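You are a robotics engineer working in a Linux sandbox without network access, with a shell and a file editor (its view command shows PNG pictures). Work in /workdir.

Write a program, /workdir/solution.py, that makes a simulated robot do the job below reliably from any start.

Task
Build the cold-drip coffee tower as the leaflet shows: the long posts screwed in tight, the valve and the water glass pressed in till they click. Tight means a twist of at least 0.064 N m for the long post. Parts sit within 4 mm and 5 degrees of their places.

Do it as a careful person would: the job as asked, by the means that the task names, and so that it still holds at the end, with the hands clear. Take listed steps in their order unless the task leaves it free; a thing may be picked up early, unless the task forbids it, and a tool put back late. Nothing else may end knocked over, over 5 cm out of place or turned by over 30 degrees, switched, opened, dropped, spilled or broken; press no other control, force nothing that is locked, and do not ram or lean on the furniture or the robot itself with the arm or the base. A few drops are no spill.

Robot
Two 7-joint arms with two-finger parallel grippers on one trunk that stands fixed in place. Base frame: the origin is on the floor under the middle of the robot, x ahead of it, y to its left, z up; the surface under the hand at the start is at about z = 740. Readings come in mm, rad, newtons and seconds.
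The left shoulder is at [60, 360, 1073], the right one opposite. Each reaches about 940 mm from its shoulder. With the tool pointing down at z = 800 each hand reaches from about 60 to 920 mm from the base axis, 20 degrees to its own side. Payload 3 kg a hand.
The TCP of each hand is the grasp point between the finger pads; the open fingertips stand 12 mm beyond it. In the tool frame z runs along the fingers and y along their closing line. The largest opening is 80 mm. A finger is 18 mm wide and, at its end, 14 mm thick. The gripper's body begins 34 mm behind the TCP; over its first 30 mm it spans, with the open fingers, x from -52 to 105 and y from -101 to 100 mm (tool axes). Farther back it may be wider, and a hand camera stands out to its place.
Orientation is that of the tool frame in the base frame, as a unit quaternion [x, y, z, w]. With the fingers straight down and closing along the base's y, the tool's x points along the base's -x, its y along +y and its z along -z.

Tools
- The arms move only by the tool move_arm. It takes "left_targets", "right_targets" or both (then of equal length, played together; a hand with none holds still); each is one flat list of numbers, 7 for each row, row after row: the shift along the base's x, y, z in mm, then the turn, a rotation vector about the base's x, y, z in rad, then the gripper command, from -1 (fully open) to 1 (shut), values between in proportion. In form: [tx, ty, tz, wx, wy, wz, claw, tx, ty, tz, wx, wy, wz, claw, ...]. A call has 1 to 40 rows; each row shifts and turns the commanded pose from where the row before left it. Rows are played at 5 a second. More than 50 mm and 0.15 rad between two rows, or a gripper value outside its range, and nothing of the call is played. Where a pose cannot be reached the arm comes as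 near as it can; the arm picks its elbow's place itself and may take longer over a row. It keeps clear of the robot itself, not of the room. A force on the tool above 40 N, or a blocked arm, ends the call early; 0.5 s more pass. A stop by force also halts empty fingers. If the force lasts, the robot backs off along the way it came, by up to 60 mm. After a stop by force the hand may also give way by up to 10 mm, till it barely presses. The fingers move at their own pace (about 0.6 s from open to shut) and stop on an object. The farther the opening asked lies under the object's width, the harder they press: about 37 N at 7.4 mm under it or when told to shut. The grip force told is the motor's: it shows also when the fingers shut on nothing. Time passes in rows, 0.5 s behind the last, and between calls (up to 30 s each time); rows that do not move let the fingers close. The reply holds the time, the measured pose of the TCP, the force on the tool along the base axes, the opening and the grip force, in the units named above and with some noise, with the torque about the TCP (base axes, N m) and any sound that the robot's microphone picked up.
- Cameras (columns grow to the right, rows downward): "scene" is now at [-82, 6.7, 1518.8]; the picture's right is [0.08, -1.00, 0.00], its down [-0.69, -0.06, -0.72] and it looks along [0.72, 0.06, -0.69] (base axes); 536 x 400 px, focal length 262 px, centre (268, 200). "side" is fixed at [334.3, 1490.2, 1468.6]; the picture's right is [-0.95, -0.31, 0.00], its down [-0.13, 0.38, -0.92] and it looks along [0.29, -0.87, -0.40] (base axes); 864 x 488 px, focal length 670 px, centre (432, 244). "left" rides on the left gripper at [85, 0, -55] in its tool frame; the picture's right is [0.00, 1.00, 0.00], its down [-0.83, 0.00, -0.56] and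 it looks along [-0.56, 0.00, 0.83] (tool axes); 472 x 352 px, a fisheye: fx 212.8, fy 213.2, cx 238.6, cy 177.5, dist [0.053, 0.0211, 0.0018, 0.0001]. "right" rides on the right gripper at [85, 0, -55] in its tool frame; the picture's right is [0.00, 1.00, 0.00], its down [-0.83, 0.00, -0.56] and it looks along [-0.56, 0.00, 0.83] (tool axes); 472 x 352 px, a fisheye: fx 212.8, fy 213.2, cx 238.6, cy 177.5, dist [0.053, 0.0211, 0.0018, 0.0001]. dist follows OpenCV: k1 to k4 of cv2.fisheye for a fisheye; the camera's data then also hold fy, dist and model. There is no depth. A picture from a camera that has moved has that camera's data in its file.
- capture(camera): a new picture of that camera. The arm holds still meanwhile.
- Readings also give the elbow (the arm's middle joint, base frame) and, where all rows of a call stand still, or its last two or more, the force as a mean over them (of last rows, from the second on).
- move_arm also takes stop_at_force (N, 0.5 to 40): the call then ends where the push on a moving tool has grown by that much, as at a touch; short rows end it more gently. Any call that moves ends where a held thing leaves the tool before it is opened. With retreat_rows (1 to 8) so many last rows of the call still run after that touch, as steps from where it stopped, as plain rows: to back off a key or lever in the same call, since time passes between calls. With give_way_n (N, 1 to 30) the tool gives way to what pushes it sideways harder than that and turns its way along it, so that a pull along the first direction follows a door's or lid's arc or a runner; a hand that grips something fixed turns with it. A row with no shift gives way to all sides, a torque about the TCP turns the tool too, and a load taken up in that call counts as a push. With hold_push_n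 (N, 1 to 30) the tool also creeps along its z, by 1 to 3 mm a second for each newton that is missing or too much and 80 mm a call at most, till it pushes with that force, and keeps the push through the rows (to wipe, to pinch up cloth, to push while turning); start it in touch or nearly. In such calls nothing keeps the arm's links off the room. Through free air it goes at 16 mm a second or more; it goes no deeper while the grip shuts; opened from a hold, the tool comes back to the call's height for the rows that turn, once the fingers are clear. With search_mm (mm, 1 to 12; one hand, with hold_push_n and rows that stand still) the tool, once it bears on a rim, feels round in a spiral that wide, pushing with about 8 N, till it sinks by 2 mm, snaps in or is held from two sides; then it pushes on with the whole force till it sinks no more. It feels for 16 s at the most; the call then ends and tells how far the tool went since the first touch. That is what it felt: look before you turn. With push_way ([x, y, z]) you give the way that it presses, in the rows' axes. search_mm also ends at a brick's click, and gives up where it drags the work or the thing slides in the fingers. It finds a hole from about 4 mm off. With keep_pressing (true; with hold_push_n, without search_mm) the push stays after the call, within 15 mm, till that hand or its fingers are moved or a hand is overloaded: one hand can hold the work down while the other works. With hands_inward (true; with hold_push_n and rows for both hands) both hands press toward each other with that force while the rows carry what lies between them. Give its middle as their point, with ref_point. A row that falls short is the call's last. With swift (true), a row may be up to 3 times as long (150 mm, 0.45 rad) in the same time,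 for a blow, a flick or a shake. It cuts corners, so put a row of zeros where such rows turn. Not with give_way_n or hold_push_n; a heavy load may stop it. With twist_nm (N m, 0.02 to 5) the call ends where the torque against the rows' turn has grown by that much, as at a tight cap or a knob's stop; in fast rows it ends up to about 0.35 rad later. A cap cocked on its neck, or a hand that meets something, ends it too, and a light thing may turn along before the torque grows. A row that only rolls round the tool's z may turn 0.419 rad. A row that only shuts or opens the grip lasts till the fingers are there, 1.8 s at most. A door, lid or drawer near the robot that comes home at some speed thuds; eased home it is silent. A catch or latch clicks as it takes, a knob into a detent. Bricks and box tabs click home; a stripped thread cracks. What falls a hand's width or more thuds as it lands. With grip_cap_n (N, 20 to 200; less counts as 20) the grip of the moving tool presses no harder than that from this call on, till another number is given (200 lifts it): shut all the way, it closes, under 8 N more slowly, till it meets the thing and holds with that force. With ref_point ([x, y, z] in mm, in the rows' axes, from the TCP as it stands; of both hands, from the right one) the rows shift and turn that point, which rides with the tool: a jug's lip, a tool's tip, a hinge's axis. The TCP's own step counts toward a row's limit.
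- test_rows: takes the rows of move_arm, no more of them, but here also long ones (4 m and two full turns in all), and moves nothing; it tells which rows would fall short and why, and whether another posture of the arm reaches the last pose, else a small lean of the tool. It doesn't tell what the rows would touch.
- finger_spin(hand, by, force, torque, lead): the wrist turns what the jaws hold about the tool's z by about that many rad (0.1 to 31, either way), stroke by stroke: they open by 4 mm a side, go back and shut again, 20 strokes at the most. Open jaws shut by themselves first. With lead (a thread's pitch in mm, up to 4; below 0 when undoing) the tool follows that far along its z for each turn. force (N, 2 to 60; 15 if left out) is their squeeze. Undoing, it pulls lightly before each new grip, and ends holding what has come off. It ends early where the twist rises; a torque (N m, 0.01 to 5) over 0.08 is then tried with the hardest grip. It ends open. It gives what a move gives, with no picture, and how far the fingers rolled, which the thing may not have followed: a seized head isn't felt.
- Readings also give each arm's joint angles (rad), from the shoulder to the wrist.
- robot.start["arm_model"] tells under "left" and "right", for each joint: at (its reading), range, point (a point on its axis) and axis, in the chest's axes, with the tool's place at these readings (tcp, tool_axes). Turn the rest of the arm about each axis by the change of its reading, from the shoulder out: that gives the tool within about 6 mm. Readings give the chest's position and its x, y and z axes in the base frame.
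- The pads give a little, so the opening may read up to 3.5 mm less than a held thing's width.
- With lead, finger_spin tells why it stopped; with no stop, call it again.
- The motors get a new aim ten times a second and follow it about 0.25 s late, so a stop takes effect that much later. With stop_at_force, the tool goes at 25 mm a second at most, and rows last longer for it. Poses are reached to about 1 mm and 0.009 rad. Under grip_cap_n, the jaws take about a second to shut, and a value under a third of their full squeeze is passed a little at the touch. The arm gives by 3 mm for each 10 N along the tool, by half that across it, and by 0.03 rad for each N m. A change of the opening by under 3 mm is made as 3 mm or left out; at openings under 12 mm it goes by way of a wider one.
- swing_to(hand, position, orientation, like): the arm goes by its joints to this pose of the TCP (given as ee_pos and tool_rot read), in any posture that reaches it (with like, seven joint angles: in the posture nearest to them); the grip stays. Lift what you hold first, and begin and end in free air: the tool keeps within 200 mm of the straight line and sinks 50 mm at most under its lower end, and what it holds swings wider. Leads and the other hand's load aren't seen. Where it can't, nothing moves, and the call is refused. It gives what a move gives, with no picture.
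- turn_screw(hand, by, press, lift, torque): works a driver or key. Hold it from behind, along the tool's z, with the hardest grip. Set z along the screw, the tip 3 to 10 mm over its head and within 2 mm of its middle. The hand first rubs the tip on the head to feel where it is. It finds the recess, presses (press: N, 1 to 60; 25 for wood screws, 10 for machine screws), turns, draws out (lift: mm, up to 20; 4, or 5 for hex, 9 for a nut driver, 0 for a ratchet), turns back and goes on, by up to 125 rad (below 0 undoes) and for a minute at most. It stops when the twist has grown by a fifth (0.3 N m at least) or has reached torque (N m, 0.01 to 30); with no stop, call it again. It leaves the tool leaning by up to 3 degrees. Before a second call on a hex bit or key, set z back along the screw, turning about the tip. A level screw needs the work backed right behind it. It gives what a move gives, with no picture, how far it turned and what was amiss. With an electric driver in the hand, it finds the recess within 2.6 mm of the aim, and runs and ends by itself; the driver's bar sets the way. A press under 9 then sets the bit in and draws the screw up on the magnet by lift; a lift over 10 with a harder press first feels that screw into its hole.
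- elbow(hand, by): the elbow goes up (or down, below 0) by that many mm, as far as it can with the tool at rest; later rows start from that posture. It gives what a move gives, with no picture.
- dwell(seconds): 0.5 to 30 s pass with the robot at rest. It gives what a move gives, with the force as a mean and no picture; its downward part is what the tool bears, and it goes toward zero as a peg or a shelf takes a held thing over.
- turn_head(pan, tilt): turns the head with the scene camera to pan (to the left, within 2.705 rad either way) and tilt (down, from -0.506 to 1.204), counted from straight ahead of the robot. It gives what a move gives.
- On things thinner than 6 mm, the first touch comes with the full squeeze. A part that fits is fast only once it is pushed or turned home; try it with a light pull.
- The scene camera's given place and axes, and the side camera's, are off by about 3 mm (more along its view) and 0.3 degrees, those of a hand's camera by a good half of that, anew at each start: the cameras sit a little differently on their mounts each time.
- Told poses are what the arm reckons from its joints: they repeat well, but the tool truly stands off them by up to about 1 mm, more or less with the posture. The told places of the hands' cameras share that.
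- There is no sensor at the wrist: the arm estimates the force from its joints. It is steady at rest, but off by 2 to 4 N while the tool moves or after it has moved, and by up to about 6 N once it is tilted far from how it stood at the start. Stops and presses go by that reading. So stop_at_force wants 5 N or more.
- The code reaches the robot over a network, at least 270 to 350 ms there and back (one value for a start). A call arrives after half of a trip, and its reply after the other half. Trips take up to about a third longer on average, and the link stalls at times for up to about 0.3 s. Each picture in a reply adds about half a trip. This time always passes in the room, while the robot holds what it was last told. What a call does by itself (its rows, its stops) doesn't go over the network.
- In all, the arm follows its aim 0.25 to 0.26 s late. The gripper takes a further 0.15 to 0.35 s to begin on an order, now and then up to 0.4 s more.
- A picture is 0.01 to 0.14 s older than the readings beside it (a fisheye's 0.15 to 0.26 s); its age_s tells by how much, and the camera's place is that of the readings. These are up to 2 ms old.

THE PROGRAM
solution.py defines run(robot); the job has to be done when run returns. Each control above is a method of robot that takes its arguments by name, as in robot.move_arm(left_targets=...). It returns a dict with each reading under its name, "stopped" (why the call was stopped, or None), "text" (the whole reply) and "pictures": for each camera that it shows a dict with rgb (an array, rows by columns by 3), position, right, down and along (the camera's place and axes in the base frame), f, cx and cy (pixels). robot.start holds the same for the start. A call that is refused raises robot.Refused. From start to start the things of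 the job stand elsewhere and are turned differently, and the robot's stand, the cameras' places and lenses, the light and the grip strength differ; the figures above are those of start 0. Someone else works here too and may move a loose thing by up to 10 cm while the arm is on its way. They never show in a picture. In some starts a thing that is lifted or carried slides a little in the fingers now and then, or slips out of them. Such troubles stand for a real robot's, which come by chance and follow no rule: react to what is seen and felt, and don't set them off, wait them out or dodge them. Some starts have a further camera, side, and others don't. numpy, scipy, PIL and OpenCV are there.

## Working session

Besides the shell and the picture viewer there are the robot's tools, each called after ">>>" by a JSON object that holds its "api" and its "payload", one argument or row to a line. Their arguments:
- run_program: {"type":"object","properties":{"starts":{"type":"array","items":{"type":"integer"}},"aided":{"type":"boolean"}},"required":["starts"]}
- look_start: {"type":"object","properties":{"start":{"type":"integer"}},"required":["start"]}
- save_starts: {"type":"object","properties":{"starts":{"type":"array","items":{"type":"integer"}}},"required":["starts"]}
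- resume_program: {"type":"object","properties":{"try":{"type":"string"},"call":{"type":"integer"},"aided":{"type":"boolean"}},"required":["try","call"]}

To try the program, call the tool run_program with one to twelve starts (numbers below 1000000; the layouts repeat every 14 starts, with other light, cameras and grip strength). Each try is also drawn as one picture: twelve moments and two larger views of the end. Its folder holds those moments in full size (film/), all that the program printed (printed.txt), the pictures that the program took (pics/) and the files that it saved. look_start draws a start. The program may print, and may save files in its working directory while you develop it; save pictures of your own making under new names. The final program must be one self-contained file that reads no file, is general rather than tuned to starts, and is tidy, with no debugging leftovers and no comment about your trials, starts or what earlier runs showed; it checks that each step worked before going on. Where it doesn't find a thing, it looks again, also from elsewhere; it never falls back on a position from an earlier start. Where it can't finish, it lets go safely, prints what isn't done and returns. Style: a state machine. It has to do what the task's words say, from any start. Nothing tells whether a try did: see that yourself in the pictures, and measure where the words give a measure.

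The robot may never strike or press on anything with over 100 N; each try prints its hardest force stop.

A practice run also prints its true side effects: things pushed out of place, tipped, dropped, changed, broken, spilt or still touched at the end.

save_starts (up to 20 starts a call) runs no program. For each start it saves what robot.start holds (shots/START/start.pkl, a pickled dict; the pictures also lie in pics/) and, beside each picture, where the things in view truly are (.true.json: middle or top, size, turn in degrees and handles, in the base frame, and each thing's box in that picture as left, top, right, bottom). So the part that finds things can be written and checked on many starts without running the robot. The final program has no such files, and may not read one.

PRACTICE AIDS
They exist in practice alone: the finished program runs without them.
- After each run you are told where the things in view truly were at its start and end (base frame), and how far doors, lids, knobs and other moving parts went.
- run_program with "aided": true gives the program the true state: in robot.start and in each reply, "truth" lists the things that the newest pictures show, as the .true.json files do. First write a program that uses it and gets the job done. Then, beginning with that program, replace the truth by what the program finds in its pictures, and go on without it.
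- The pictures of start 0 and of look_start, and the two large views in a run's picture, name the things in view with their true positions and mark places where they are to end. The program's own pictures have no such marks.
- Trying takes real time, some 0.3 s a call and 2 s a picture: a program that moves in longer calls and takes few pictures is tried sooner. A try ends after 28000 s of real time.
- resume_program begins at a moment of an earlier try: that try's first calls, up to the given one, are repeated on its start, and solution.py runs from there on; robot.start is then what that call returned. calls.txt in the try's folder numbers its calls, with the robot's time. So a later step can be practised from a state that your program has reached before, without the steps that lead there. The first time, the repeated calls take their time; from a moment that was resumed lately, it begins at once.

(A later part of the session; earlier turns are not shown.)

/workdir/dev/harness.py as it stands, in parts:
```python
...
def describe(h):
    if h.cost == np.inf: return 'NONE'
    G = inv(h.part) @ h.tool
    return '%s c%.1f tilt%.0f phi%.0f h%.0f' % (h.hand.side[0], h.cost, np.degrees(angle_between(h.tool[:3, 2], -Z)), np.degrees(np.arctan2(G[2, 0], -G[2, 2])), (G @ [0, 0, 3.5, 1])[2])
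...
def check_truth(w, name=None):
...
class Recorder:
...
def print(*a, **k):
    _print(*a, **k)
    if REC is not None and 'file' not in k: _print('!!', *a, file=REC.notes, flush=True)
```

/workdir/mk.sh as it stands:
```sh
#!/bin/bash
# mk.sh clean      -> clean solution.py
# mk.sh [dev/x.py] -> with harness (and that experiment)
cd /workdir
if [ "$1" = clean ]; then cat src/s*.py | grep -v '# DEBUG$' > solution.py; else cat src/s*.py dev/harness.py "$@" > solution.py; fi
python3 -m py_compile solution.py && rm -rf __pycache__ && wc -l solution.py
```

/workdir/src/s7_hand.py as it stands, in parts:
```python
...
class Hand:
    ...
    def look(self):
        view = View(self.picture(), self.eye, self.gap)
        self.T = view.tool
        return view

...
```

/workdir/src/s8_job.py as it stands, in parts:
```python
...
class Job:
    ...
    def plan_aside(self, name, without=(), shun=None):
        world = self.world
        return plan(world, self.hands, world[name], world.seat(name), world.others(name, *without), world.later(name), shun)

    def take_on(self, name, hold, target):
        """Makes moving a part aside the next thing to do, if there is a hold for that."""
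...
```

```bash
cd /workdir && cat src/s0_base.py src/s6_plan.py
```

```text
"""Builds the cold-drip coffee tower.

The hand cameras find the parts by fitting models of them to the pictures. A planner picks a grip that
suits both where a part lies and where it goes, and lays the part down in between if there is none.
A state machine takes the leaflet's steps in turn and checks each before the next. Units: mm, rad, N.
"""
import math
from collections import Counter
from contextlib import suppress
from functools import cache, cached_property
from itertools import combinations, pairwise, product
from operator import itemgetter
from typing import NamedTuple

import cv2
import numpy as np
from numpy.linalg import inv, norm
from scipy.sparse.csgraph import dijkstra
from scipy.spatial.transform import Rotation

# ---------------------------------------------------------------------------------------------- geometry

X, Y, Z = np.eye(3)


def unit(v):
    v = np.asarray(v, float)
    return v / np.maximum(norm(v, axis=-1, keepdims=True), 1e-12)


def mul(R, v):
    return (R @ np.asarray(v, float)[..., None])[..., 0]


def turn(axis, angle):
    """Rotation matrices about one unit axis, for an array of angles."""
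    k = np.array([[0, -axis[2], axis[1]], [axis[2], 0, -axis[0]], [-axis[1], axis[0], 0]])
    angle = np.asarray(angle, float)[..., None, None]
    return np.eye(3) + np.sin(angle) * k + (1 - np.cos(angle)) * (k @ k)


def spin(rotvec):
    return Rotation.from_rotvec(rotvec).as_matrix()


def rotvec(R):
    return Rotation.from_matrix(R).as_rotvec()


def frame(p=(0, 0, 0), R=np.eye(3)):
    """4 x 4 poses from places and rotation matrices."""
    p, R = np.asarray(p, float), np.asarray(R, float)
    T = np.zeros(np.broadcast_shapes(p.shape[:-1], R.shape[:-2]) + (4, 4))
    T[..., :3, :3], T[..., :3, 3], T[..., 3, 3] = R, p, 1
    return T


def place(T, points):
    """Points (n, 3) given in the frames T (..., 4, 4), as (..., n, 3)."""
    return np.asarray(points) @ T[..., :3, :3].swapaxes(-1, -2) + T[..., None, :3, 3]


def axes(z, towards=X):
    """Rotation matrices with this z axis and the x axis as near to `towards` as it can be."""
    z = unit(z)
    y = unit(np.cross(z, np.asarray(towards, float) + [0, 1e-5, 2e-5]))
    return np.stack([np.cross(y, z), y, np.broadcast_to(z, y.shape)], -1)


def grid(*ranges):
    return np.stack(np.meshgrid(*ranges, indexing='ij'), -1).reshape(-1, len(ranges))


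def span(low, high, step):
    return np.linspace(low, high, max(1, math.ceil(abs(high - low) / step - 1e-9)) + 1)


def angle_between(u, v):
    return np.arccos(np.clip((unit(u) * unit(v)).sum(-1), -1, 1))


def angle_about(axis, u, v):
    """The turn about an axis that takes u towards v."""
    return np.arctan2(np.cross(u, v) @ axis, (u * v).sum(-1) - (u @ axis) * (v @ axis))


# ----------------------------------------------------------------------------------------------- planning

DOWN = np.diag([-1.0, 1, -1])
# Where a part may be held: a stretch of its axis, its width there, and how far off the axis the grip's middle is.
BANDS = {CUP_SHELF: [(0, 11, 51.3, 50.1)], TOP_SHELF: [(11, 24, 38, 0)],
         FLASK: [(59, 72, 39.6, 0), (4, 44, 58, 0)], CUP: [(50, 66, 50, 0), (21, 46, 50, 0)],
         SCREEN: [(19, 34, 13, 0)], VALVE: [(40, 56, 29.6, 0), (16, 40, 16.6, 0)], WATER_GLASS: [(33, 79, 58, 0), (0, 11, 11.2, 0)],
         LID: [(14, 29, 16, 0), (6, 12, 58.8, 0)], LONG_POST: [(40, 122, 14.4, 0)], SHORT_POST: [(20, 74, 14.4, 0)]}
# Where a part may be pinched end to end, as a last resort: the heights of its two ends and how far off the axis.
ENDS = {WATER_GLASS: (17.3, 79, 31), FLASK: (0, 72, 20)}
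# The slants (degrees) at which a part may be let go on a flat top, and those at which it then comes to rest.
RESTS = {CUP: {80: 80}, VALVE: {75: 75}, WATER_GLASS: {90: 90}, LONG_POST: {90: 90}, SHORT_POST: {90: 90},
         FLASK: {0: 0, 15: 0, 90: 90}, SCREEN: {0: 0, 20: 0, 42: 0, 114: 114}, LID: {0: 0, 20: 0, 42: 0, 140: 140}}
PLAY, SCREW_GRIP = 8, 116


class Grips(NamedTuple):
    """Ways to hold a part: tool poses in its frame, the widths held and their costs."""
    T: np.ndarray
    width: np.ndarray
    cost: np.ndarray

    def only(self, chosen):
        return Grips(*(field[chosen] for field in self))


class Hold(NamedTuple):
    """A hand at a part: the tool's pose, the part's pose and the width held."""
    cost: float
    hand: object = None
    tool: np.ndarray = None
    part: np.ndarray = None
    width: float = 0.0


def symmetries(model):
    count = 3 if len(model.pieces) > 1 else 24
    return frame(R=turn(Z, np.arange(count) * 2 * np.pi / count))


@cache
def grips_of(model):
    found = []
    for low, high, width, aside in BANDS[model]:
        around = span(0, 2 * np.pi / 3, 0.27)[:-1] if len(model.pieces) > 1 else [0]
        slants = np.radians([0] if aside else np.arange(-180, 180, 15))
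        heights = span(low + 2, high + 3, max(3, (high - low) / 8))
        height, slant, shallow, side, spin_z = grid(heights, slants, [0, 4, 7], sorted({-aside, aside}), around).T
        T = frame(np.c_[shallow * np.sign(slant), side, height], turn(Y, slant) @ DOWN) @ frame(-PAD[:, 1].mean() * Z)
        axis = place(inv(T), grid([-1.5, 1.5], [0], np.arange(low + 0.25, high, 0.5)))[..., ::2]
        touch = ((axis > PAD[0]) & (axis < PAD[1])).all(-1).reshape(len(T), 2, -1).sum(-1).min(-1) / 2
        good = (touch > min(7.5, high - low - 2.5)) & ((shallow == 0) | (np.abs(np.sin(slant)) > 0.4))
        for gap, back, least in [(width + 1, 0, -0.6)] + [(width + PLAY, back, 1.5) for back in range(0, 61, 10)]:
            balls = carried(backed(T[good], back), hand_balls(round(gap, 1)))
            good[good] = (model.distance(balls[..., :3]) - balls[..., 3]).min(1) > least
        lever = np.abs((height - model.middle[2]) * np.sin(slant))
        cost = np.maximum(15 - touch, 0) / 6 + shallow / 10 + lever / 100
        if model is LONG_POST:
            cost += 2.0 * ((slant != 0) | (np.abs(height - PAD[:, 1].mean() - SCREW_GRIP + 7) > 6))
        found.append(Grips(frame(R=turn(Z, spin_z)) @ T, np.full(len(T), width), cost).only(good))
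    if model in ENDS:
        low, high, aside = ENDS[model]
        T = frame((aside, 0, (low + high) / 2), axes(-X, np.array([Y, -Y])))
        found.append(Grips(T, np.full(2, high - low), np.full(2, 4.0)))
    return Grips(*map(np.concatenate, zip(*found)))


def raised(T, height):
    return frame(height * Z) @ T


def backed(T, distance):
    return T @ frame(-distance * Z)


def alike(T, model, near):
    """Of the poses in which the model looks as it does at T, the one that is turned most like `near`."""
    R = T[:3, :3].T @ near[:3, :3]
    angle = math.atan2(R[1, 0] - R[0, 1], R[0, 0] + R[1, 1])
    if len(model.pieces) > 1:
        angle = round(angle / (2 * np.pi / 3)) * 2 * np.pi / 3
    return T @ frame(R=turn(Z, angle))


def rise(thing, things):
    """How far a thing has to go straight up to be well clear of these."""
    heights = span(10, 100, 3)
    clear = clearance(carried(raised(thing.T, heights[:, None]), part_balls(thing.model)), things) > 10
    return heights[clear.argmax()] if clear.any() else heights[-1]


def rate_holds(hands, thing, grips, things, toil=0.0):
    """For each hand and grip: the cost of that hold on the thing where it is, and the best of the poses
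    that leave the thing looking the same. `toil` is the cost of each radian that the joints have to go."""
    parts = thing.T @ symmetries(thing.model)
    T = parts[:, None] @ grips.T
    slant = angle_between(T[..., :3, 2], -Z)
    cost = np.where(slant < (1.85 if thing.top > TABLE_Z + 150 else 1.25), 1.1 * slant ** 2, np.inf)
    things = [other for other in things if norm(other.middle - thing.middle) < other.model.radius + 400]
    stages = [(PLAY, 0, 0, 3), (0, 0, 0, 0), (PLAY, 20, 0, 1), (PLAY, 50, 0, 1), (PLAY, 80, 0, 1), (PLAY, 0, 30, 1)]
    for width, (play, back, up, weight) in product(np.unique(grips.width), stages):
        live = (cost < np.inf) & (grips.width == width)
        room = clearance(carried(raised(backed(T[live], back), up), hand_balls(round(width + play, 1))), things, 7)
        cost[live] += np.where(room > 0.7, weight * (1 - room / 7) ** 2, np.inf)
    live, costs = cost < np.inf, np.tile(cost, (len(hands), 1, 1))
    for hand, own in zip(hands, costs):
        q, strain = hand.arm.postures(T[live])
        near = strain < np.inf
        for pose in (backed(T[live][near], 70), raised(T[live][near], 40)):
            strain[near] += 0.3 * hand.arm.postures(pose)[1]
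        near = strain < np.inf
        strain[near] += np.where(clearance(hand.arm.balls(q[near]), things) > 0, 0, np.inf)
        own[live] += strain + toil * np.abs(q - hand.q).max(1)
    return costs.min(1), parts[costs.argmin(1)]


def best_hold(hands, grips, cost, parts):
    """The cheapest of the holds that `rate_holds` has rated."""
    if not cost.size or cost.min() == np.inf:
        return Hold(np.inf)
    hand, grip = np.unravel_index(cost.argmin(), cost.shape)
    return Hold(cost.min(), hands[hand], parts[hand, grip] @ grips.T[grip], parts[hand, grip], grips.width[grip])


def resting_places(world, thing, things, hands, shun=None, rests=None):
    """Ways to lay the thing down on free spots of the table and the boards, not near the point `shun`:
    pairs of the thing as it is let go and as it comes to rest. `rests` stands in for the thing's own slants."""
    model, rim = thing.model, span(0, 2 * np.pi, 0.4)
    rests = rests or RESTS.get(model, {0: 0})
    air = np.r_[[(0, 0, 90, 45)], [(r * math.cos(a), r * math.sin(a), 75, 10) for r in (40, 80) for a in rim]]
    spots = []
    for floor, edge in ((world.table, 45), (world['post board'], 5), (world['glass board'], 5)):
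        top, margin = floor.model.pieces[0][0], edge + min(model.radius, 45)
        points = place(floor.T, grid(*[span(a + margin, b - margin, 15) for a, b in zip(top.low[:2], top.high[:2])], top.high[2:]))
        reach = np.min([norm((points - hand.arm.shoulder)[:, :2], axis=1) for hand in hands], 0)
        score = clearance(carried(frame(points), air), things, 40) / 10 - np.maximum(reach - 640, 0) / 50
        score -= norm(points - thing.middle, axis=1) / 200
        good = (reach < 800) & (shun is None or norm(points - shun, axis=1) > 170)
        spots.append(np.c_[points, score][good])
    spots = np.concatenate(spots)

    def laid(R):
        return frame(Z * foot(model, R[None, :, 2]) - R @ model.middle, R)

    ways = [[laid(R @ slant) for slant in turn(Y, np.radians(slants))] for slants in rests.items()
            for R in turn(Z, np.arange(8 if slants[0] else 1) * np.pi / 4)]
    free = np.zeros((len(ways), len(spots)), bool)
    for fits, (_, resting) in zip(free, ways):
        balls = part_balls(model, resting)
        balls = np.unique(np.round(balls / 8) * 8 * [1, 1, 0, 0] + [0, 0, 12.5, 0], axis=0)
        fits[:] = clearance(carried(frame(spots[:, :3]), balls), things, 13) > 12
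    score = np.where(free.any(0), spots[:, 3] + 2 * free.mean(0) + 100, 0)
    chosen = peaks(np.c_[spots[:, :3], np.arange(len(spots))], score, 4, 90) if len(spots) else []
    return [tuple(thing.at(frame(spot[:3]) @ T) for T in way) for spot in chosen
            for way, fits in zip(ways, free[:, int(spot[3])]) if fits]


def plan(world, hands, thing, seat, now, later=None, shun=None):
    """How to pick the thing up and where to put it: in its seat, or down at one of two stops on the way there.
    `now` are the things round about. If `later` gives those at the time of its turn, it is only moved aside."""
    grips, rated = grips_of(thing.model), {}

    def costs(lying, things):
        key = tuple(np.r_[lying.middle, lying.axis].round(2)), id(things)
        if key not in rated:
            rated[key] = rate_holds(hands, lying, grips, things)[0]
        return rated[key]

    start, parts = rate_holds(hands, thing, grips, now)
    onward = costs(seat, later or now) + grips.cost
    best, target = best_hold(hands, grips, start + onward + (np.inf if later else 0), parts), seat
    for bearable in (7, 20):
        if best.cost > bearable and max(start.min(), onward.min()) < np.inf:
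            offers = [onward]
            for stop, resting in resting_places(world, thing, now + (later or []), hands, shun):
                again = 3 + (costs(resting, later or now) + onward).min() + 2 * angle_between(stop.axis, resting.axis)
                if again + start.min() < best.cost:
                    offers.append(costs(stop, now) + grips.cost + again)
                    hold = best_hold(hands, grips, start + offers[-1], parts)
                    if hold.cost < best.cost:
                        best, target = hold, stop
            onward = np.min(offers, 0)
    return best, target


def plan_base(world, hands):
    """The least shift of the base that brings its threaded holes within easy reach from straight above, and
    the hold with fingertips in its recess that draws it there."""
    base, things = world['base'], world.others('base')
    shifts = grid(span(-48, 48, 6), span(-48, 48, 6), [0])
    shifts = shifts[norm(shifts, axis=1) <= 48]
    holes = place(base.T, circle_of_three(0)) + shifts[:, None]
    far = np.min([norm((holes - hand.arm.shoulder)[..., :2], axis=-1) for hand in hands], 0).max(1)
    rim = part_balls(BASE, base.T)
    rim = rim[rim[:, 2] > TABLE_Z + 8]
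    room = np.min([clearance(carried(frame(share * shifts), rim), things) for share in (0.5, 1)], 0)
    cost = np.maximum(far - 780, 0) + 0.3 * norm(shifts, axis=1) + np.where(room < min(clearance(rim, things), 6) - 1, np.inf, 0)
    shift = shifts[cost.argmin()]
    grips = Grips(frame(25.2 * Z, turn(Z, np.arange(8) * np.pi / 12) @ DOWN), np.full(8, 14.0), np.zeros(8))
    start, parts = rate_holds(hands, base, grips, things)
    return shift, best_hold(hands, grips, start + rate_holds(hands, base.at(frame(shift) @ base.T), grips, things)[0], parts)


def plan_screwing(hands, post, things):
    """The best hold straight above a post."""
    grips = Grips(frame([SCREW_GRIP * Z], DOWN), np.array([14.4]), np.zeros(1))
    return best_hold(hands, grips, *rate_holds(hands, post, grips, things))


def plan_setting(hand, target, things):
    """The best hold with which the hand can set its load down as the target lies."""
    grips = Grips(inv(hand.load.T)[None], np.array([round(hand.gap) + 1.0]), np.zeros(1))
    return best_hold([hand], grips, *rate_holds([hand], target, grips, things, 0.3))
```

```bash
cd /workdir && cat src/s7_hand.py src/s4_world.py
```

```text
# -------------------------------------------------------------------------------------------------- hands

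class Trouble(Exception):
    """A step didn't go as planned."""


def between(a, b, shares):
    """Poses at these shares of the straight way from a to b."""
    shares = np.asarray(shares, float)[..., None]
    return frame(a[:3, 3] + shares * (b - a)[:3, 3], spin(shares * rotvec(b[:3, :3] @ a[:3, :3].T)) @ a[:3, :3])


def apart(a, b):
    """The distance and the angle between two poses."""
    return norm((b - a)[:3, 3]), norm(rotvec(b[:3, :3] @ a[:3, :3].T))


def line(a, b, step):
    """Poses on the straight way from a to b, a row apart."""
    distance, angle = apart(a, b)
    return between(a, b, span(0, 1, 1 / max(distance / step, angle / min(0.14, step / 60), 1))[1:])


class Hand:
    """One arm with its gripper and camera. `T` is the tool's measured pose and `aim` the one it was last sent to.
    `load` is the held part, posed in the tool's frame."""

    def __init__(self, robot, side):
        start = robot.start
        self.robot, self.side, self.claw, self.load, self.heard = robot, side, -1.0, None, ''
        self.arm = Arm(start['arm_model'][side], frame(start['chest position'], np.array(start['chest axes']).T))
        self.outward = np.sign(self.arm.shoulder[1])
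        self.call('dwell', seconds=0.5)
        self.eye = Eye(self.picture(), self.T)

    @property
    def held(self):
        """The load, posed in the room."""
        return self.load.at(self.T @ self.load.T)

    def call(self, control, **arguments):
        try:
            reply = getattr(self.robot, control)(**arguments)
        except self.robot.Refused as refusal:
            raise Trouble(f'{control} was refused: {refusal}') from None
        turned = Rotation.from_quat(reply[f'{self.side}_tool_rot']).as_matrix()
        self.T = self.aim = frame(reply[f'{self.side}_ee_pos'], turned)
        self.q, self.gap = np.array(reply[f'{self.side}_joint angles']), reply[f'{self.side}_finger_gap']
        self.heard += str(reply.get('heard') or '')
        return reply

    def picture(self):
        return self.robot.capture(camera=self.side)['pictures'][self.side]

    def look(self):
        view = View(self.picture(), self.eye, self.gap)
        self.T = view.tool
        return view

    def near(self, T, distance):
        return np.all(np.array(apart(self.T, T)) < [distance, distance / 100])

    def play(self, poses, rest=1, **options):
        """Leads the tool through these poses, a row each, and rests for some rows. Gives why it stopped early."""
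        path = np.concatenate([[self.aim], poses] + [poses[-1:]] * rest)
        turns = rotvec(path[1:, :3, :3] @ path[:-1, :3, :3].swapaxes(1, 2))
        rows = np.c_[np.diff(path[:, :3, 3], axis=0), turns, np.full(len(turns), self.claw)].round(5)
        for first in range(0, len(rows), 40):
            targets = {f'{self.side}_targets': rows[first:first + 40].ravel().tolist()}
            stopped = self.call('move_arm', **targets, **options)['stopped']
            if stopped:
                return stopped
        if self.near(path[-1], 2):
            self.aim = between(path[-1], self.T, 0.35)
        return None

    def move(self, T, step=45.0, **options):
        return self.play(line(self.aim, T, step), **options)

    def feel(self, T, step=5):
        """Goes slowly to a pose where nothing should be in the way."""
        if self.move(T, step, stop_at_force=10) and not self.near(T, 2.5):
            raise Trouble(f'the {self.side} hand met something')

    def lower(self, distance, force):
        """Goes slowly down. Gives whether it came to push with that force."""
        return bool(self.move(raised(self.aim, -distance), 1.5, stop_at_force=force))

    def roll(self, angle, step=0.4, pitch=0):
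        """Turns the tool about its own axis, going ahead by `pitch` for each full turn. Gives how far it turned."""
        start, angles = self.q[6], span(0, angle, step)[1:]
        self.play(self.aim @ frame(np.outer(angles * pitch / (2 * np.pi), Z), turn(Z, angles)))
        return self.arm.sense * (self.q[6] - start)

    def roll_room(self):
        """How far the tool can roll back and forth without the last joint nearing its ends."""
        return sorted(self.arm.sense * (np.array([self.arm.low[6] + 0.65, self.arm.high[6] - 0.65]) - self.q[6]))

    def set_gap(self, gap):
        """Sets the fingers' opening for the rows to come."""
        self.claw = float(np.clip(1 - 2 * gap / FULL_GAP, -1, 1))

    def grip(self, gap):
        self.set_gap(gap)
        if self.play(self.aim[None], rest=0):
            self.play(self.aim[None], rest=0)

    def balls(self):
        own = hand_balls(round(max(self.gap, FULL_GAP * (1 - self.claw) / 2)))
        return own if self.load is None else np.r_[own, part_balls(self.load.model, self.load.T)]

    def leg(self, a, b):
        """The tool's poses, a row apart, as the joints go evenly from one posture to another."""
        path = self.arm.forward(joint_line(a, b, 0.005))[0]
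        rows = np.cumsum([max(np.divide(apart(*pair), (42, 0.125))) + 1e-6 for pair in pairwise(path)])
        return path[1:][np.searchsorted(rows, span(0, rows[-1], 1)[1:] - 1e-9)]

    def travel(self, T, things, toll=lambda places: 0, like=None):
        """Goes to a pose on a way that is clear of these things."""
        for attempt in range(3):
            goal, cost = self.arm.postures(T[None], like)
            way = find_way(self.arm, self.q, goal[0], self.balls(), things, toll) if cost[0] < np.inf else None
            if way is None:
                raise Trouble(f'the {self.side} hand finds no way')
            path = np.concatenate([self.leg(a, b) for a, b in pairwise(way)])
            path[-1] = T
            stopped = self.play(path) if attempt < 2 else self.swing(T, goal[0])
            if self.load and self.gap < SHUT_GAP:
                raise Trouble('it has slipped out')
            if self.near(T, 5):
                return
            if 'force' in (stopped or ''):
                break
        raise Trouble(f'the {self.side} hand was stopped on its way: {stopped}')

    def swing(self, T, q):
        return self.call('swing_to', hand=self.side, position=T[:3, 3].tolist(), like=q.tolist(),
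                         orientation=Rotation.from_matrix(T[:3, :3]).as_quat().tolist())['stopped']

    def scan(self, point, things):
        """Takes pictures all round from above a point, or from as near to there as the hand can get."""
        inward = unit((self.arm.shoulder - point) * [1, 1, 0])
        shifts = grid([0, 50, 100, 150, 200], [0, 50, 100, 150, 200, 260]) @ [Z, inward]
        stations = frame(point * [1, 1, 0] + (TABLE_Z + 220) * Z + shifts[np.argsort(norm(shifts, axis=1))], DOWN)
        rolls = span(self.arm.low[6] + 0.5, self.arm.high[6] - 0.5, 0.4)
        for q, cost in zip(*self.arm.postures(stations)):
            q = np.c_[np.tile(q[:6], (len(rolls), 1)), rolls[::1 if self.q[6] < rolls.mean() else -1]]
            poses = self.arm.forward(q)[0]
            if cost < 1 and min(clearance(carried(poses, self.balls()), things).min(), clearance(self.arm.balls(q), things)[0]) > 22:
                self.travel(poses[0], things, like=q[0])
                views = [self.look()]
                for k in range(1, len(poses) - 3, 4):
                    self.roll(self.arm.sense * (q[k + 3, 6] - q[k - 1, 6]))
                    views.append(self.look())
                return views
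        return []

    def park(self, things):
        home = frame(self.arm.shoulder + [380, 190 * self.outward, -50], DOWN)
        if norm(self.T[:3, 3] - home[:3, 3]) > 20:
            self.travel(home, things)


# ------------------------------------------------------------------------------------------------- world

PARTS = {'base': BASE, 'flask': FLASK, **dict.fromkeys(LONG_POSTS, LONG_POST), 'cup shelf': CUP_SHELF,
         'grounds cup': CUP, 'drip screen': SCREEN, **dict.fromkeys(SHORT_POSTS, SHORT_POST), 'top shelf': TOP_SHELF,
         'valve': VALVE, 'water glass': WATER_GLASS, 'lid': LID}
DISCS = ['base', 'cup shelf', 'top shelf']
LOOSE_PARTS = ['flask', 'grounds cup', 'drip screen', 'valve', 'water glass', 'lid']
GLASSWARE = ['flask', 'grounds cup', 'water glass']
TELLTALES = {BASE: [WALNUT], CUP_SHELF: [WALNUT], TOP_SHELF: [WALNUT], LID: [WALNUT], FLASK: [GLASS],
             CUP: [GLASS, GROUNDS], WATER_GLASS: [GLASS], SCREEN: [STEEL], VALVE: [BLACK], LONG_POST: [BRASS],
             SHORT_POST: [BRASS]}


def level(T, height):
    return frame((T[0, 3], T[1, 3], height), axes(Z, T[:3, 0]))


def clash(a, b):
    """Whether two things claim much the same room."""
    if norm(a.middle - b.middle) > a.model.radius + b.model.radius:
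        return False
    a, b = sorted((a, b), key=lambda thing: thing.model.radius)
    gaps = b.distance(place(a.T, a.model.surface(6)))
    least = a.model.radius * (0.9 if a.name in GLASSWARE and b.name in GLASSWARE else 0.55)
    crowded = a.model.radius > 0.6 * b.model.radius and norm(a.middle - b.middle) < least
    return crowded or np.mean(gaps < -2) > 0.1 or gaps.min() < -8


class World:
    """Where things are, as far as it is known, and which parts sit in the tower."""

    def __init__(self):
        self.things, self.table, self.built = {}, None, []

    def __getitem__(self, name):
        return self.things[name]

    def put(self, thing):
        self.things[thing.name] = thing

    def others(self, *names):
        return [thing for name, thing in self.things.items() if name not in names]

    def seat(self, name):
        return Thing(name, PARTS[name], self['base'].T @ STEPS[name].seat)

    def later(self, name):
        """The other things as they will be when this part's turn has come."""
        before = list(STEPS)[:list(STEPS).index(name)]
        return self.others(name, *before) + [self.seat(part) for part in before]

    def set_base(self, T):
        self.put(self['base'].at(level(T, TABLE_Z)))
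        for name in self.built:
            self.put(self.seat(name))

    def refit_tower(self, views):
        """Fits the tower anew, as one body. Gives the base's pose just as these views show it. Where a shelf in
        the hand hides the tower, its turn is left as it is."""
        others, start, rng, best = self.others('base', *self.built), self['base'], np.random.default_rng(0), (None, -1)
        turns = not any(thing.name in DISCS for view in views for thing in view.held)
        for scatter in (0, 1, 1, 1, 2, 2, 2):
            shake = twist(rng.normal(size=6) * [5, 5, 0, 0, 0, 0.08 * turns] * scatter, start.middle)
            base, *parts = (self[name].at(shake @ self[name].T) for name in ['base'] + self.built)
            reaches = (18, 13, 9, 6, 4, 3, 2, 2) if scatter else (9, 6, 4, 3, 2, 2)
            base, found = fit(base, views, others, (4, 4, 1.5, 0.005, 0.005, 0.04 if turns else 0.001), reaches, parts)
            best = max(best, (base, found - 0.04 * bool(scatter)), key=itemgetter(1))
            if best[1] > 0.48:
                break
        base, found = best
        note('tower', found, scatter, base.T[:3, 3] - start.T[:3, 3], np.degrees(rotvec(base.T[:3, :3] @ start.T[:3, :3].T)), against_truth(base))  # DEBUG
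        if found < 0.3:
            return start.T
        self.set_base(base.T)
        return base.T

    def true_seat(self, name, views):
        """A part's seat just as these views show it: by the tower, and then by the parts that take it."""
        base, step = self.refit_tower(views), STEPS[name]
        tower = {part: self[part].at(base @ inv(self['base'].T) @ self[part].T) for part in ['base'] + self.built}
        drawn, seen = [], []
        for support in step.supports:
            others = [tower.get(thing.name, thing) for thing in self.others(support)]
            thing, _ = fit(tower[support], views, others, (0.6, 0.6, 0.01, 1e-4, 1e-4, 0.008), (3, 2, 2))
            marks = circle_of_three(0) if support in DISCS else [np.zeros(3)]
            drawn.append(place(tower[support].T, marks))
            seen.append(place(thing.T, marks))
        drawn, seen = np.concatenate(drawn), np.concatenate(seen)
        spokes = drawn - drawn.mean(0)
        yaw = np.cross(spokes, seen - drawn)[:, 2].sum() / ((spokes ** 2).sum() + 1)
        note('supports', (seen - drawn).mean(0), np.degrees(yaw)) if norm((seen - drawn).mean(0)) > 0.3 else None  # DEBUG
        return twist(np.r_[(seen - drawn).mean(0), yaw * Z], drawn.mean(0)) @ base @ step.seat

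    def sits(self, name, views):
        """Whether the views show a part in its seat, rather than above it or beside it."""
        seat, others = Thing(name, PARTS[name], self.true_seat(name, views)), self.others(name)
        near, covers = best_views(seat.middle, views, others, 6)
        options = [(seat, 0)]
        for height in np.arange(0, STEPS[name].depth + 3, 4) if near else ():
            thing, found = fit(seat.at(frame(height * Z) @ seat.T), near, others, (1, 1, 1, 0.02, 0.02, 0.02), (4, 3, 2, 2))
            options.append((thing, quality(thing, found, near, covers) + 0.05 * (height == 0)))
        thing, sureness = max(options, key=itemgetter(1))
        note('sits', np.array([s for _, s in options[1:]]), thing.middle - seat.middle, np.degrees(angle_between(thing.axis, Z)))  # DEBUG
        self.put(seat)
        return sureness > SURE - 0.05 and norm(thing.middle - seat.middle) < 3.5 and angle_between(thing.axis, Z) < 0.08

    def follow(self, name, views):
        """Finds a loose part anew at or near its known place. Gives how sure that is."""
        (thing, sureness), others = self.refit(name, views, (1.5, 1.5, 1.5, 0.03, 0.03, 0.03)), self.others(name)
        near, covers = best_views(thing.middle, views, others, 6)
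        note('follow', sureness, thing.middle - self[name].middle, np.degrees(angle_between(thing.axis, self[name].axis)))  # DEBUG
        if near and sureness < CERTAIN - 0.05:
            rival, better = max(polish(thing, sureness, near, covers, others, 20),
                                best_pose(thing, *guesses(thing.model, thing.middle), views, others), key=itemgetter(1))
            note('  rival', better, rival.middle - thing.middle, np.degrees(angle_between(thing.axis, rival.axis)))  # DEBUG
            if better > sureness + 0.06:
                thing, sureness = rival, better
        note('  followed', against_truth(thing)) if against_truth(thing) else None  # DEBUG
        if sureness > SURE:
            self.put(thing)
            if thing.axis[2] > 0.999:
                self.put(thing.at(frame(thing.middle, axes(Z, thing.T[:3, 0])) @ frame(-thing.model.middle)))
                self.put(self.refit(name, views, (1, 1, 1, 1e-4, 1e-4, 0.03))[0])
        return sureness

    def find(self, names, views, heights=None):
        """Searches the table for parts that may be taken for each other, perhaps standing at known heights.
        Gives the names of those not found."""
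        for name in names:
            self.things.pop(name, None)
        points = grid(span(480, 1050, 8), span(-650, 750, 8), TABLE_Z + np.array([8, 20, 32, 46, 60]))
        for shelf in set(DISCS) & set(self.built):
            points = np.r_[points, self[shelf].middle + grid(span(-72, 72, 8), span(-72, 72, 8), span(10, 100, 15))]
        known, size, spots = self.others(), PARTS[names[0]].radius, {}
        for material in {material for name in names for material in TELLTALES[PARTS[name]]}:
            spots[material] = peaks(points, share_of(material, points, views, known, 61 if size > 75 else 5), 10, 1.3 * size)
        options = {name: [(None, 0)] for name in names}
        for batch in (slice(len(names) + 1), slice(len(names) + 1, None)):
            for name, height in zip(names, heights or [None] * len(names)):
                for spot in (spot for material in TELLTALES[PARTS[name]] for spot in spots[material][batch]):
                    starts = guesses(PARTS[name], spot, height)
                    thing, sureness = best_pose(Thing(name, PARTS[name]), *starts, views, known, height is not None)
                    if sureness > SURE and not any(clash(thing, other) for other in known):
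                        options[name].append((thing, sureness))
            for choice in sorted(product(*options.values()), key=lambda choice: -sum(sureness for _, sureness in choice)):
                things = [thing for thing, _ in choice if thing]
                if not any(clash(a, b) for a, b in combinations(things, 2)):
                    break
            if min(sureness for _, sureness in choice) > SURE + 0.12:
                break
        for thing in things:
            self.put(thing)
        self.debug = getattr(self, 'debug', []) + [[[(round(float(q), 2), t.name, t.middle.round().astype(int).tolist()) for t, q in sorted(o[1:], key=lambda c: -c[1])[:3]]] for o in options.values()]  # DEBUG
        return [name for name in names if name not in self.things]

    def refit(self, name, views, spread=LOOSE):
        """Fits a known thing anew. Gives it at its new pose, and how sure that is."""
        others = self.others(name)
        near, covers = best_views(self[name].middle, views, others, 6)
        if not near:
            return self[name], 0
        thing, found = fit(self[name], near, others, spread)
        return thing, quality(thing, found, near, covers) if name in PARTS else found

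    def find_fixtures(self, views):
        """Places the boards under their shelves, calibrates the cameras by them, and finds table and leaflet."""
        for name, model, shelf in (('post board', POST_BOARD, 'cup shelf'), ('glass board', GLASS_BOARD, 'top shelf')):
            seat = frame(SHELF_SEATS[PARTS[shelf]])
            near, covers = best_views(self[shelf].middle, views, self.others(), 6)
            starts = frame(self[shelf].T[:3, 3], turn(Z, np.radians([0, 90, 180, 270]))) @ inv(seat)
            pose, _ = max((slide(model, T, (12, 12, 0.25), near, self.others()) for T in starts), key=itemgetter(1))
            self.put(Thing(name, model, pose))
            self.put(self.refit(name, views, FLAT)[0])
            for kind, seats in POST_SEATS.items() if model is POST_BOARD else ():
                for post_name, at in zip([n for n in PARTS if PARTS[n] is kind], seats):
                    self.put(Thing(post_name, kind, self[name].T @ frame(at)))
        flat = DISCS + ['post board', 'glass board']
        for eye in {view.eye for view in views}:
            calibrate([view for view in views if view.eye is eye], [self[name] for name in flat], self.others())
        for name in flat:
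            self.put(self.refit(name, views, FLAT)[0])
        x, y, _ = self['base'].middle
        table, _ = slide(TABLE, frame((x - 170, y, TABLE_Z)), (60, 80, 0.03), views, self.others())
        starts = frame(table[:3, 3] + grid([430], [-300, 0, 300], [0]), table[:3, :3] @ LEAFLET_LEAN)
        leaflet, _ = max((slide(LEAFLET, T, (60, 90, 0.12), views, self.others()) for T in starts), key=itemgetter(1))
        self.table = Thing('table', TABLE, table)
        self.put(Thing('leaflet', LEAFLET, leaflet))

    def understand(self, views):
        """Finds everything in views of the whole table. Gives the names of the parts that are missing."""
        self.things = {}
        if self.find(DISCS, views, [SHELF_SEATS.get(PARTS[name], 0 * Z)[2] for name in DISCS]):
            return [name for name in PARTS if name not in self.things]
        self.find_fixtures(views)
        astray = []
        for name in LONG_POSTS + SHORT_POSTS:
            thing, sureness = self.refit(name, views, (3, 3, 0.5, 0.03, 0.03, 0.01))
            self.put(thing)
            if sureness < SURE:
                astray.append(name)
        groups = [GLASSWARE, ['valve'], ['drip screen'], ['lid']] + [[name] for name in astray]
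        return [name for group in groups for name in self.find(group, views)]
```

```bash
cd /workdir && cat src/s2_scene.py src/s5_arm.py
```

```text
TABLE_Z = 740.0
TABLE = Model(Block((0, -596, -40), (700, 596, 0), WOOD))
LEAFLET, LEAFLET_LEAN = Model(Block((0, -207, -6), (303, 207, 0), WHITE)), turn(Y, math.radians(-61))
POST_SEATS = {LONG_POST: [(-80, y, 11.5) for y in (-15, 45, 105)], SHORT_POST: [(x, -90, 11.5) for x in (-12, 43, 98)]}
POST_BOARD = Model(Block((-140, -135, 0), (140, 135, 10), BIRCH),
                   *[(holder(12, 5.5, 12.5), (x, y, 10)) for x, y, _ in POST_SEATS[LONG_POST]],
                   *[(holder(12, 5, 17.5), (x, y, 10)) for x, y, _ in POST_SEATS[SHORT_POST]])
GLASS_BOARD = Model(Block((-140, -135, 0), (140, 135, 10), BIRCH), (holder(33.3, 25.8, 48.2), (-90, 5, 10)),
                    (holder(15.5, 8.5, 40), (-10, 97, 10)), (holder(12.4, 6.2, 12.7), (85, 90, 10)))
SHELF_SEATS = {CUP_SHELF: (40, 49, 22), TOP_SHELF: (55, -47, 22)}

LONG_POSTS, SHORT_POSTS = ([f'{kind} post {k}' for k in (1, 2, 3)] for kind in ('long', 'short'))
# A long post's thread: its length, its pitch, the turn through which it surely runs free, and the twist when tight.
THREAD, PITCH, FREE_RUN, TIGHT = 5.0, 1.25, 21.5, 0.13


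class Step(NamedTuple):
    """A part's seat in the frame of the base, the parts that take it, how deep it goes into them, how far off it
    may be and still go in, and whether it has to be pressed till it clicks."""
    seat: np.ndarray
    supports: list
    depth: float
    play: float
    clicks: bool = False


STEPS = {'flask': Step(frame(11.2 * Z), ['base'], 7, 2),
         **{name: Step(frame(at), ['base'], 11.2, 0.6) for name, at in zip(LONG_POSTS, circle_of_three(6.9))},
         'cup shelf': Step(frame(129.5 * Z), LONG_POSTS, 13.4, 1.3),
         'grounds cup': Step(frame(94.6 * Z), ['cup shelf'], 30, 2),
         'drip screen': Step(frame(143.8 * Z), ['grounds cup'], 17, 1.6),
         **{name: Step(frame(at), ['cup shelf'], 15.8, 0.7)
            for name, at in zip(SHORT_POSTS, circle_of_three(135.5, np.pi / 3))},
         'top shelf': Step(frame(210.2 * Z, turn(Z, np.pi / 3)), SHORT_POSTS, 13.4, 1.3),
         'valve': Step(frame(194.4 * Z), ['top shelf'], 31, 2, clicks=True),
         'water glass': Step(frame(239.2 * Z), ['valve'], 11, 1.5, clicks=True),
         'lid': Step(frame(311.4 * Z), ['water glass'], 6.7, 2)}

# The hand, in the tool's frame: its widest opening, the one under which it is empty, and its pads' corners in x and z.
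FULL_GAP, SHUT_GAP, PAD = 80.0, 1.5, np.array([[-9, -5], [9, 12]])


def hand_blocks(gap):
    blocks = [Block((-21, -102, -112), (21, 102, -34)), Block((-52, -17, -79), (-20, 17, -42))]
    for inner, outer, low, high in ((0, 14, -5, 12), (1, 21, -14, -5), (4, 27, -34, -14)):
        blocks += [Block((-9, gap / 2 + inner, low), (9, gap / 2 + outer, high)),
                   Block((-9, -gap / 2 - outer, low), (9, -gap / 2 - inner, high))]
    return blocks


# --------------------------------------------------------------------------------------------------- arms

def two_turns(a, b, u, v, sign):
    """The angles about a and b that take u to v; nan where there are none."""
    c, n = a @ b, np.cross(a, b)
    x, y = (c * (u @ b) - v @ a) / (c * c - 1), (c * (v @ a) - u @ b) / (c * c - 1)
    rest = ((u * u).sum(-1) - x * x - y * y - 2 * x * y * c) / (n @ n)
    between = x[:, None] * a + y[:, None] * b + (sign * np.sqrt(np.where(rest < 0, np.nan, rest)))[:, None] * n
    return angle_about(a, between, v), angle_about(b, u, between)


class Arm:
    """Kinematics of one arm: a ball shoulder, an elbow, a two-axis wrist and the tool's roll."""

    def __init__(self, model, chest):
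        self.at, (self.low, self.high) = np.array(model['at']), np.array(model['range']).T
        self.point, self.axis = place(chest, model['point']), unit(model['axis']) @ chest[:3, :3].T
        self.tool = chest @ frame(model['tcp'], spin(rotvec(np.array(model['tool_axes']).T)))
        self.shoulder, self.elbow, self.wrist = self.point[[0, 3, 4]]
        self.sense = np.sign(self.axis[6] @ self.tool[:3, 2])
        self.rolls = span(self.low[6] + 0.1, self.high[6] - 0.1, 0.15)

    def forward(self, q):
        """The tool's pose, the elbow and the wrist for joint angles (..., 7)."""
        change, R, shift, points = np.asarray(q) - self.at, np.eye(3), np.zeros(3), []
        for i in range(7):
            points.append(mul(R, self.point[i]) + shift)
            R = R @ turn(self.axis[i], change[..., i])
            shift = points[-1] - mul(R, self.point[i])
        return frame(shift, R) @ self.tool, points[3], points[4]

    def inverse(self, T):
        """All postures for the tool poses (n, 4, 4): the index of the pose and the joint angles of each."""
        axis, T = self.axis, T @ inv(self.tool)
        R6 = T[:, None, :3, :3] @ turn(axis[6], self.at[6] - self.rolls)
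        reach = self.shoulder - place(T, self.point[6:]) - mul(R6, self.wrist - self.point[6])
        fore, upper = self.wrist - self.elbow, self.shoulder - self.elbow
        cos = (fore @ fore + upper @ upper - (reach ** 2).sum(-1)) / (2 * norm(fore) * norm(upper))
        pose, roll = (np.repeat(index, 2) for index in np.nonzero(np.abs(cos) < 1))
        R6, bend, sign = R6[pose, roll], angle_about(axis[3], fore, upper), np.resize([1, -1], len(pose))
        d4 = bend - np.sign(bend) * np.arccos(cos[pose, roll])
        R4 = turn(axis[3], d4)
        d5, d6 = two_turns(axis[4], axis[5], mul(R6.swapaxes(1, 2), reach[pose, roll]), upper @ R4 - fore, sign)
        keep = np.repeat(np.flatnonzero(np.isfinite(d5)), 2)
        R3 = (R6 @ (R4 @ turn(axis[4], d5) @ turn(axis[5], d6)).swapaxes(1, 2))[keep]
        d1, d2 = two_turns(axis[0], axis[1], np.tile(axis[2], (len(keep), 1)), R3 @ axis[2], np.resize([1, -1], len(keep)))
        d3 = angle_about(axis[2], axis[1], mul((turn(axis[0], d1) @ turn(axis[1], d2)).swapaxes(1, 2), R3 @ axis[1]))
        q = np.c_[d1, d2, d3, d4[keep], d5[keep], d6[keep], self.rolls[roll[keep]] - self.at[6]] + self.at
        middle = (self.low + self.high) / 2
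        q = (q - middle + np.pi) % (2 * np.pi) - np.pi + middle
        within = ((q > self.low + 0.08) & (q < self.high - 0.08)).all(1)
        return pose[keep][within], q[within]

    def strain(self, q):
        """How awkward postures are: near the joints' ends, stretched out, or with the elbow swung aside."""
        room = np.minimum(q - self.low, self.high - q)
        return (6 * (np.maximum(0.5 - room, 0) ** 2).sum(-1) + 8 * np.maximum(1.0 - q[..., 3], 0) ** 2
                + q ** 2 @ [0.1, 0, 0.3, 0, 0.1, 0, 0] + np.maximum(np.abs(q[..., 1]) - 1.2, 0) * 3)

    def postures(self, T, like=None):
        """The easiest posture for each tool pose and its cost, which is infinite for poses out of reach."""
        pose, q = self.inverse(T)
        cost = self.strain(q) + (0 if like is None else np.abs(q - like).sum(1))
        order = np.argsort(-cost)
        best, costs = np.tile(self.at, (len(T), 1)), np.full(len(T), np.inf)
        best[pose[order]], costs[pose[order]] = q[order], cost[order]
        return best, costs

    def balls(self, q):
        """Balls round the wrist and the forearm, for joint angles (n, 7)."""
        T, elbow, wrist = self.forward(q)
        side = 55 * unit(np.cross(T[:, :3, 2], wrist - T[:, :3, 3]))
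        centres = [wrist + side, wrist - side] + [wrist + share * (elbow - wrist) for share in span(0, 1, 0.2)]
        return np.concatenate([np.stack(centres, 1), np.full((len(q), len(centres), 1), 70)], -1)


def packed(block, radius, margin):
    """Balls (centre, radius) that fill a block, and points along the two long edges of its far face."""
    low, high = block.low, block.high
    inner = grid(*[span(a + radius, max(b - radius, a + radius), 1.3 * radius) for a, b in zip(low, high)])
    edge = grid([low[0], high[0]], span(low[1], high[1], max(1.3 * radius, 15)), [high[2]])
    return np.r_[np.c_[inner, np.full(len(inner), radius + margin)], np.c_[edge, np.full(len(edge), margin)]]


@cache
def hand_balls(gap):
    """Balls round the hand, in the tool's frame. Those of the bulky parts include a margin."""
    sizes = [(21, 4), (16, 4)] + [(4.5, 0)] * 2 + [(4.5, 0.5)] * 2 + [(9, 1)] * 2
    camera = [(95, 0, -65, 28), (72, 0, -80, 20), (45, 0, -88, 20)]
    flange = [(0, 0, z, 54) for z in (-150, -190, -225)]
    flange += [(60 * math.cos(a), 60 * math.sin(a), -135, 32) for a in np.arange(8) * np.pi / 4]
    return np.concatenate([packed(block, *size) for block, size in zip(hand_blocks(gap), sizes)] + [camera, flange])


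def part_balls(model, T=np.eye(4)):
    points = place(T, model.surface(max(model.radius / 6, 7)))
    return np.c_[points, np.zeros(len(points))]


def carried(T, balls):
    """Balls (n, 4) given in the frames T (..., 4, 4), as (..., n, 4)."""
    centres = place(T, balls[:, :3])
    return np.concatenate([centres, np.broadcast_to(balls[:, 3:], centres.shape[:-1] + (1,))], -1)


def clearance(balls, things, most=30):
    """The least distance of each set of balls (..., n, 4) from the table and these things, up to `most`."""
    flat = balls.reshape(-1, 4)
    lowest = flat[:, 2] - flat[:, 3]
    gaps = np.minimum(lowest - TABLE_Z, most)
    low = np.arange(len(flat))
    for thing in sorted(things, key=lambda thing: -thing.top):
        low = near = low[lowest[low] < thing.top + most]
        for k in (1, 0):
            near = near[np.abs(flat[near, k] - thing.middle[k]) < thing.model.radius + flat[near, 3] + most]
        if len(near):
            gaps[near] = np.minimum(gaps[near], thing.distance(flat[near, :3]) - flat[near, 3])
    return gaps.reshape(balls.shape[:-1]).min(-1)


def joint_line(a, b, step):
    return a + span(0, 1, step / max(np.abs(b - a) @ [1, 1, 0.6, 0.6, 0.4, 0.4, 0.2], 1e-6))[:, None] * (b - a)


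def find_way(arm, start, goal, balls, things, toll):
    """Postures that lead from one posture to another clear of the things, or None. It is the cheapest way by
    stations round the two ends, where `toll` gives an extra cost for the tool's places."""
    def room(q):
        return np.minimum(clearance(carried(arm.forward(q)[0], balls), things), clearance(arm.balls(q), things))

    def stations(q):
        T = arm.forward(q)[0]
        near = grid([-30, 0, 30], [-30, 0, 30], [20, 50, 90])
        far = grid([-70, 0, 120, 240], [-150, 0, 150], [-240, -160, -80, 0, 40, 90, 160, 260])
        shifts = np.r_[near, far] @ axes(Z, arm.shoulder - T[:3, 3]).T
        found, cost = arm.postures(frame(T[:3, 3] + shifts, T[:3, :3]), q)
        found = np.r_[[q], found[cost < np.inf]]
        return np.r_[[q], found[1:][room(found)[1:] > 25]]

    @cache
    def free(a, b, least):
        """Whether the way between two stations keeps a distance; at a cramped end it has to gain it steadily."""
        q = joint_line(nodes[a], nodes[b], 0.02)
        gain = 0.02 * np.arange(len(q)) * 2.5 * least
        needed = np.minimum(least, np.minimum(rooms[a] + gain, rooms[b] + gain[::-1]) - 2)
        return all((room(q[first::4]) > needed[first::4]).all() for first in range(min(4, len(q))))

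    nodes = np.r_[stations(start), stations(goal)[::-1]]
    rooms, places, turns = room(nodes), arm.forward(nodes)[0][:, :3, 3], np.abs(nodes[:, None] - nodes)
    legs = places - places[:, None]
    tolls = np.mean([toll(places[:, None] + share * legs) for share in (0.1, 0.3, 0.5, 0.7, 0.9)], 0)
    for least in (22, 12):
        cost = (np.maximum(norm(legs, axis=-1), 300 * turns.max(-1)) + 30 * turns.sum(-1) + 25) * (1 + tolls)
        for _ in range(500):
            total, before = dijkstra(cost, indices=0, return_predecessors=True)
            if total[-1] == np.inf:
                break
            way = [len(nodes) - 1]
            while way[0]:
                way.insert(0, before[way[0]])
            blocked = [(a, b) for a, b in pairwise(way) if not free(a, b, least)]
            if not blocked:
                return nodes[way]
            cost[tuple(np.transpose(blocked))] = np.inf
    return None
```

```bash
cd /workdir && cat > dev/x3.py <<'EOF'


class Job3(Job):
    left = 2
    def choose(self):
        job, name = self, 'water glass'
        check_truth(job.world, name) if name in job.world.things else None
        job.left -= 1
        job.name = name
        if name not in job.world.things: return job.search
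        if job.left < 0 or job.moves[name]:
            job.hand.look(); check_truth(job.world, name); return None
        hold, target = job.plan_aside(name)
        print(describe(hold), target.middle, target.axis)
        return job.grasp if job.take_on(name, hold, target) else None
    def draw_base(self):
        return self.choose


def run(robot):
    robot = Recorder(robot)
    job = Job3(robot)
    job.run(job.survey)
EOF
./mk.sh dev/x3.py; ls runs | tail -8
```

```text
2120 solution.py
017_start2
017_start3
017_start6
018_start10
019_start18
019_start21
019_start4
019_start7
```

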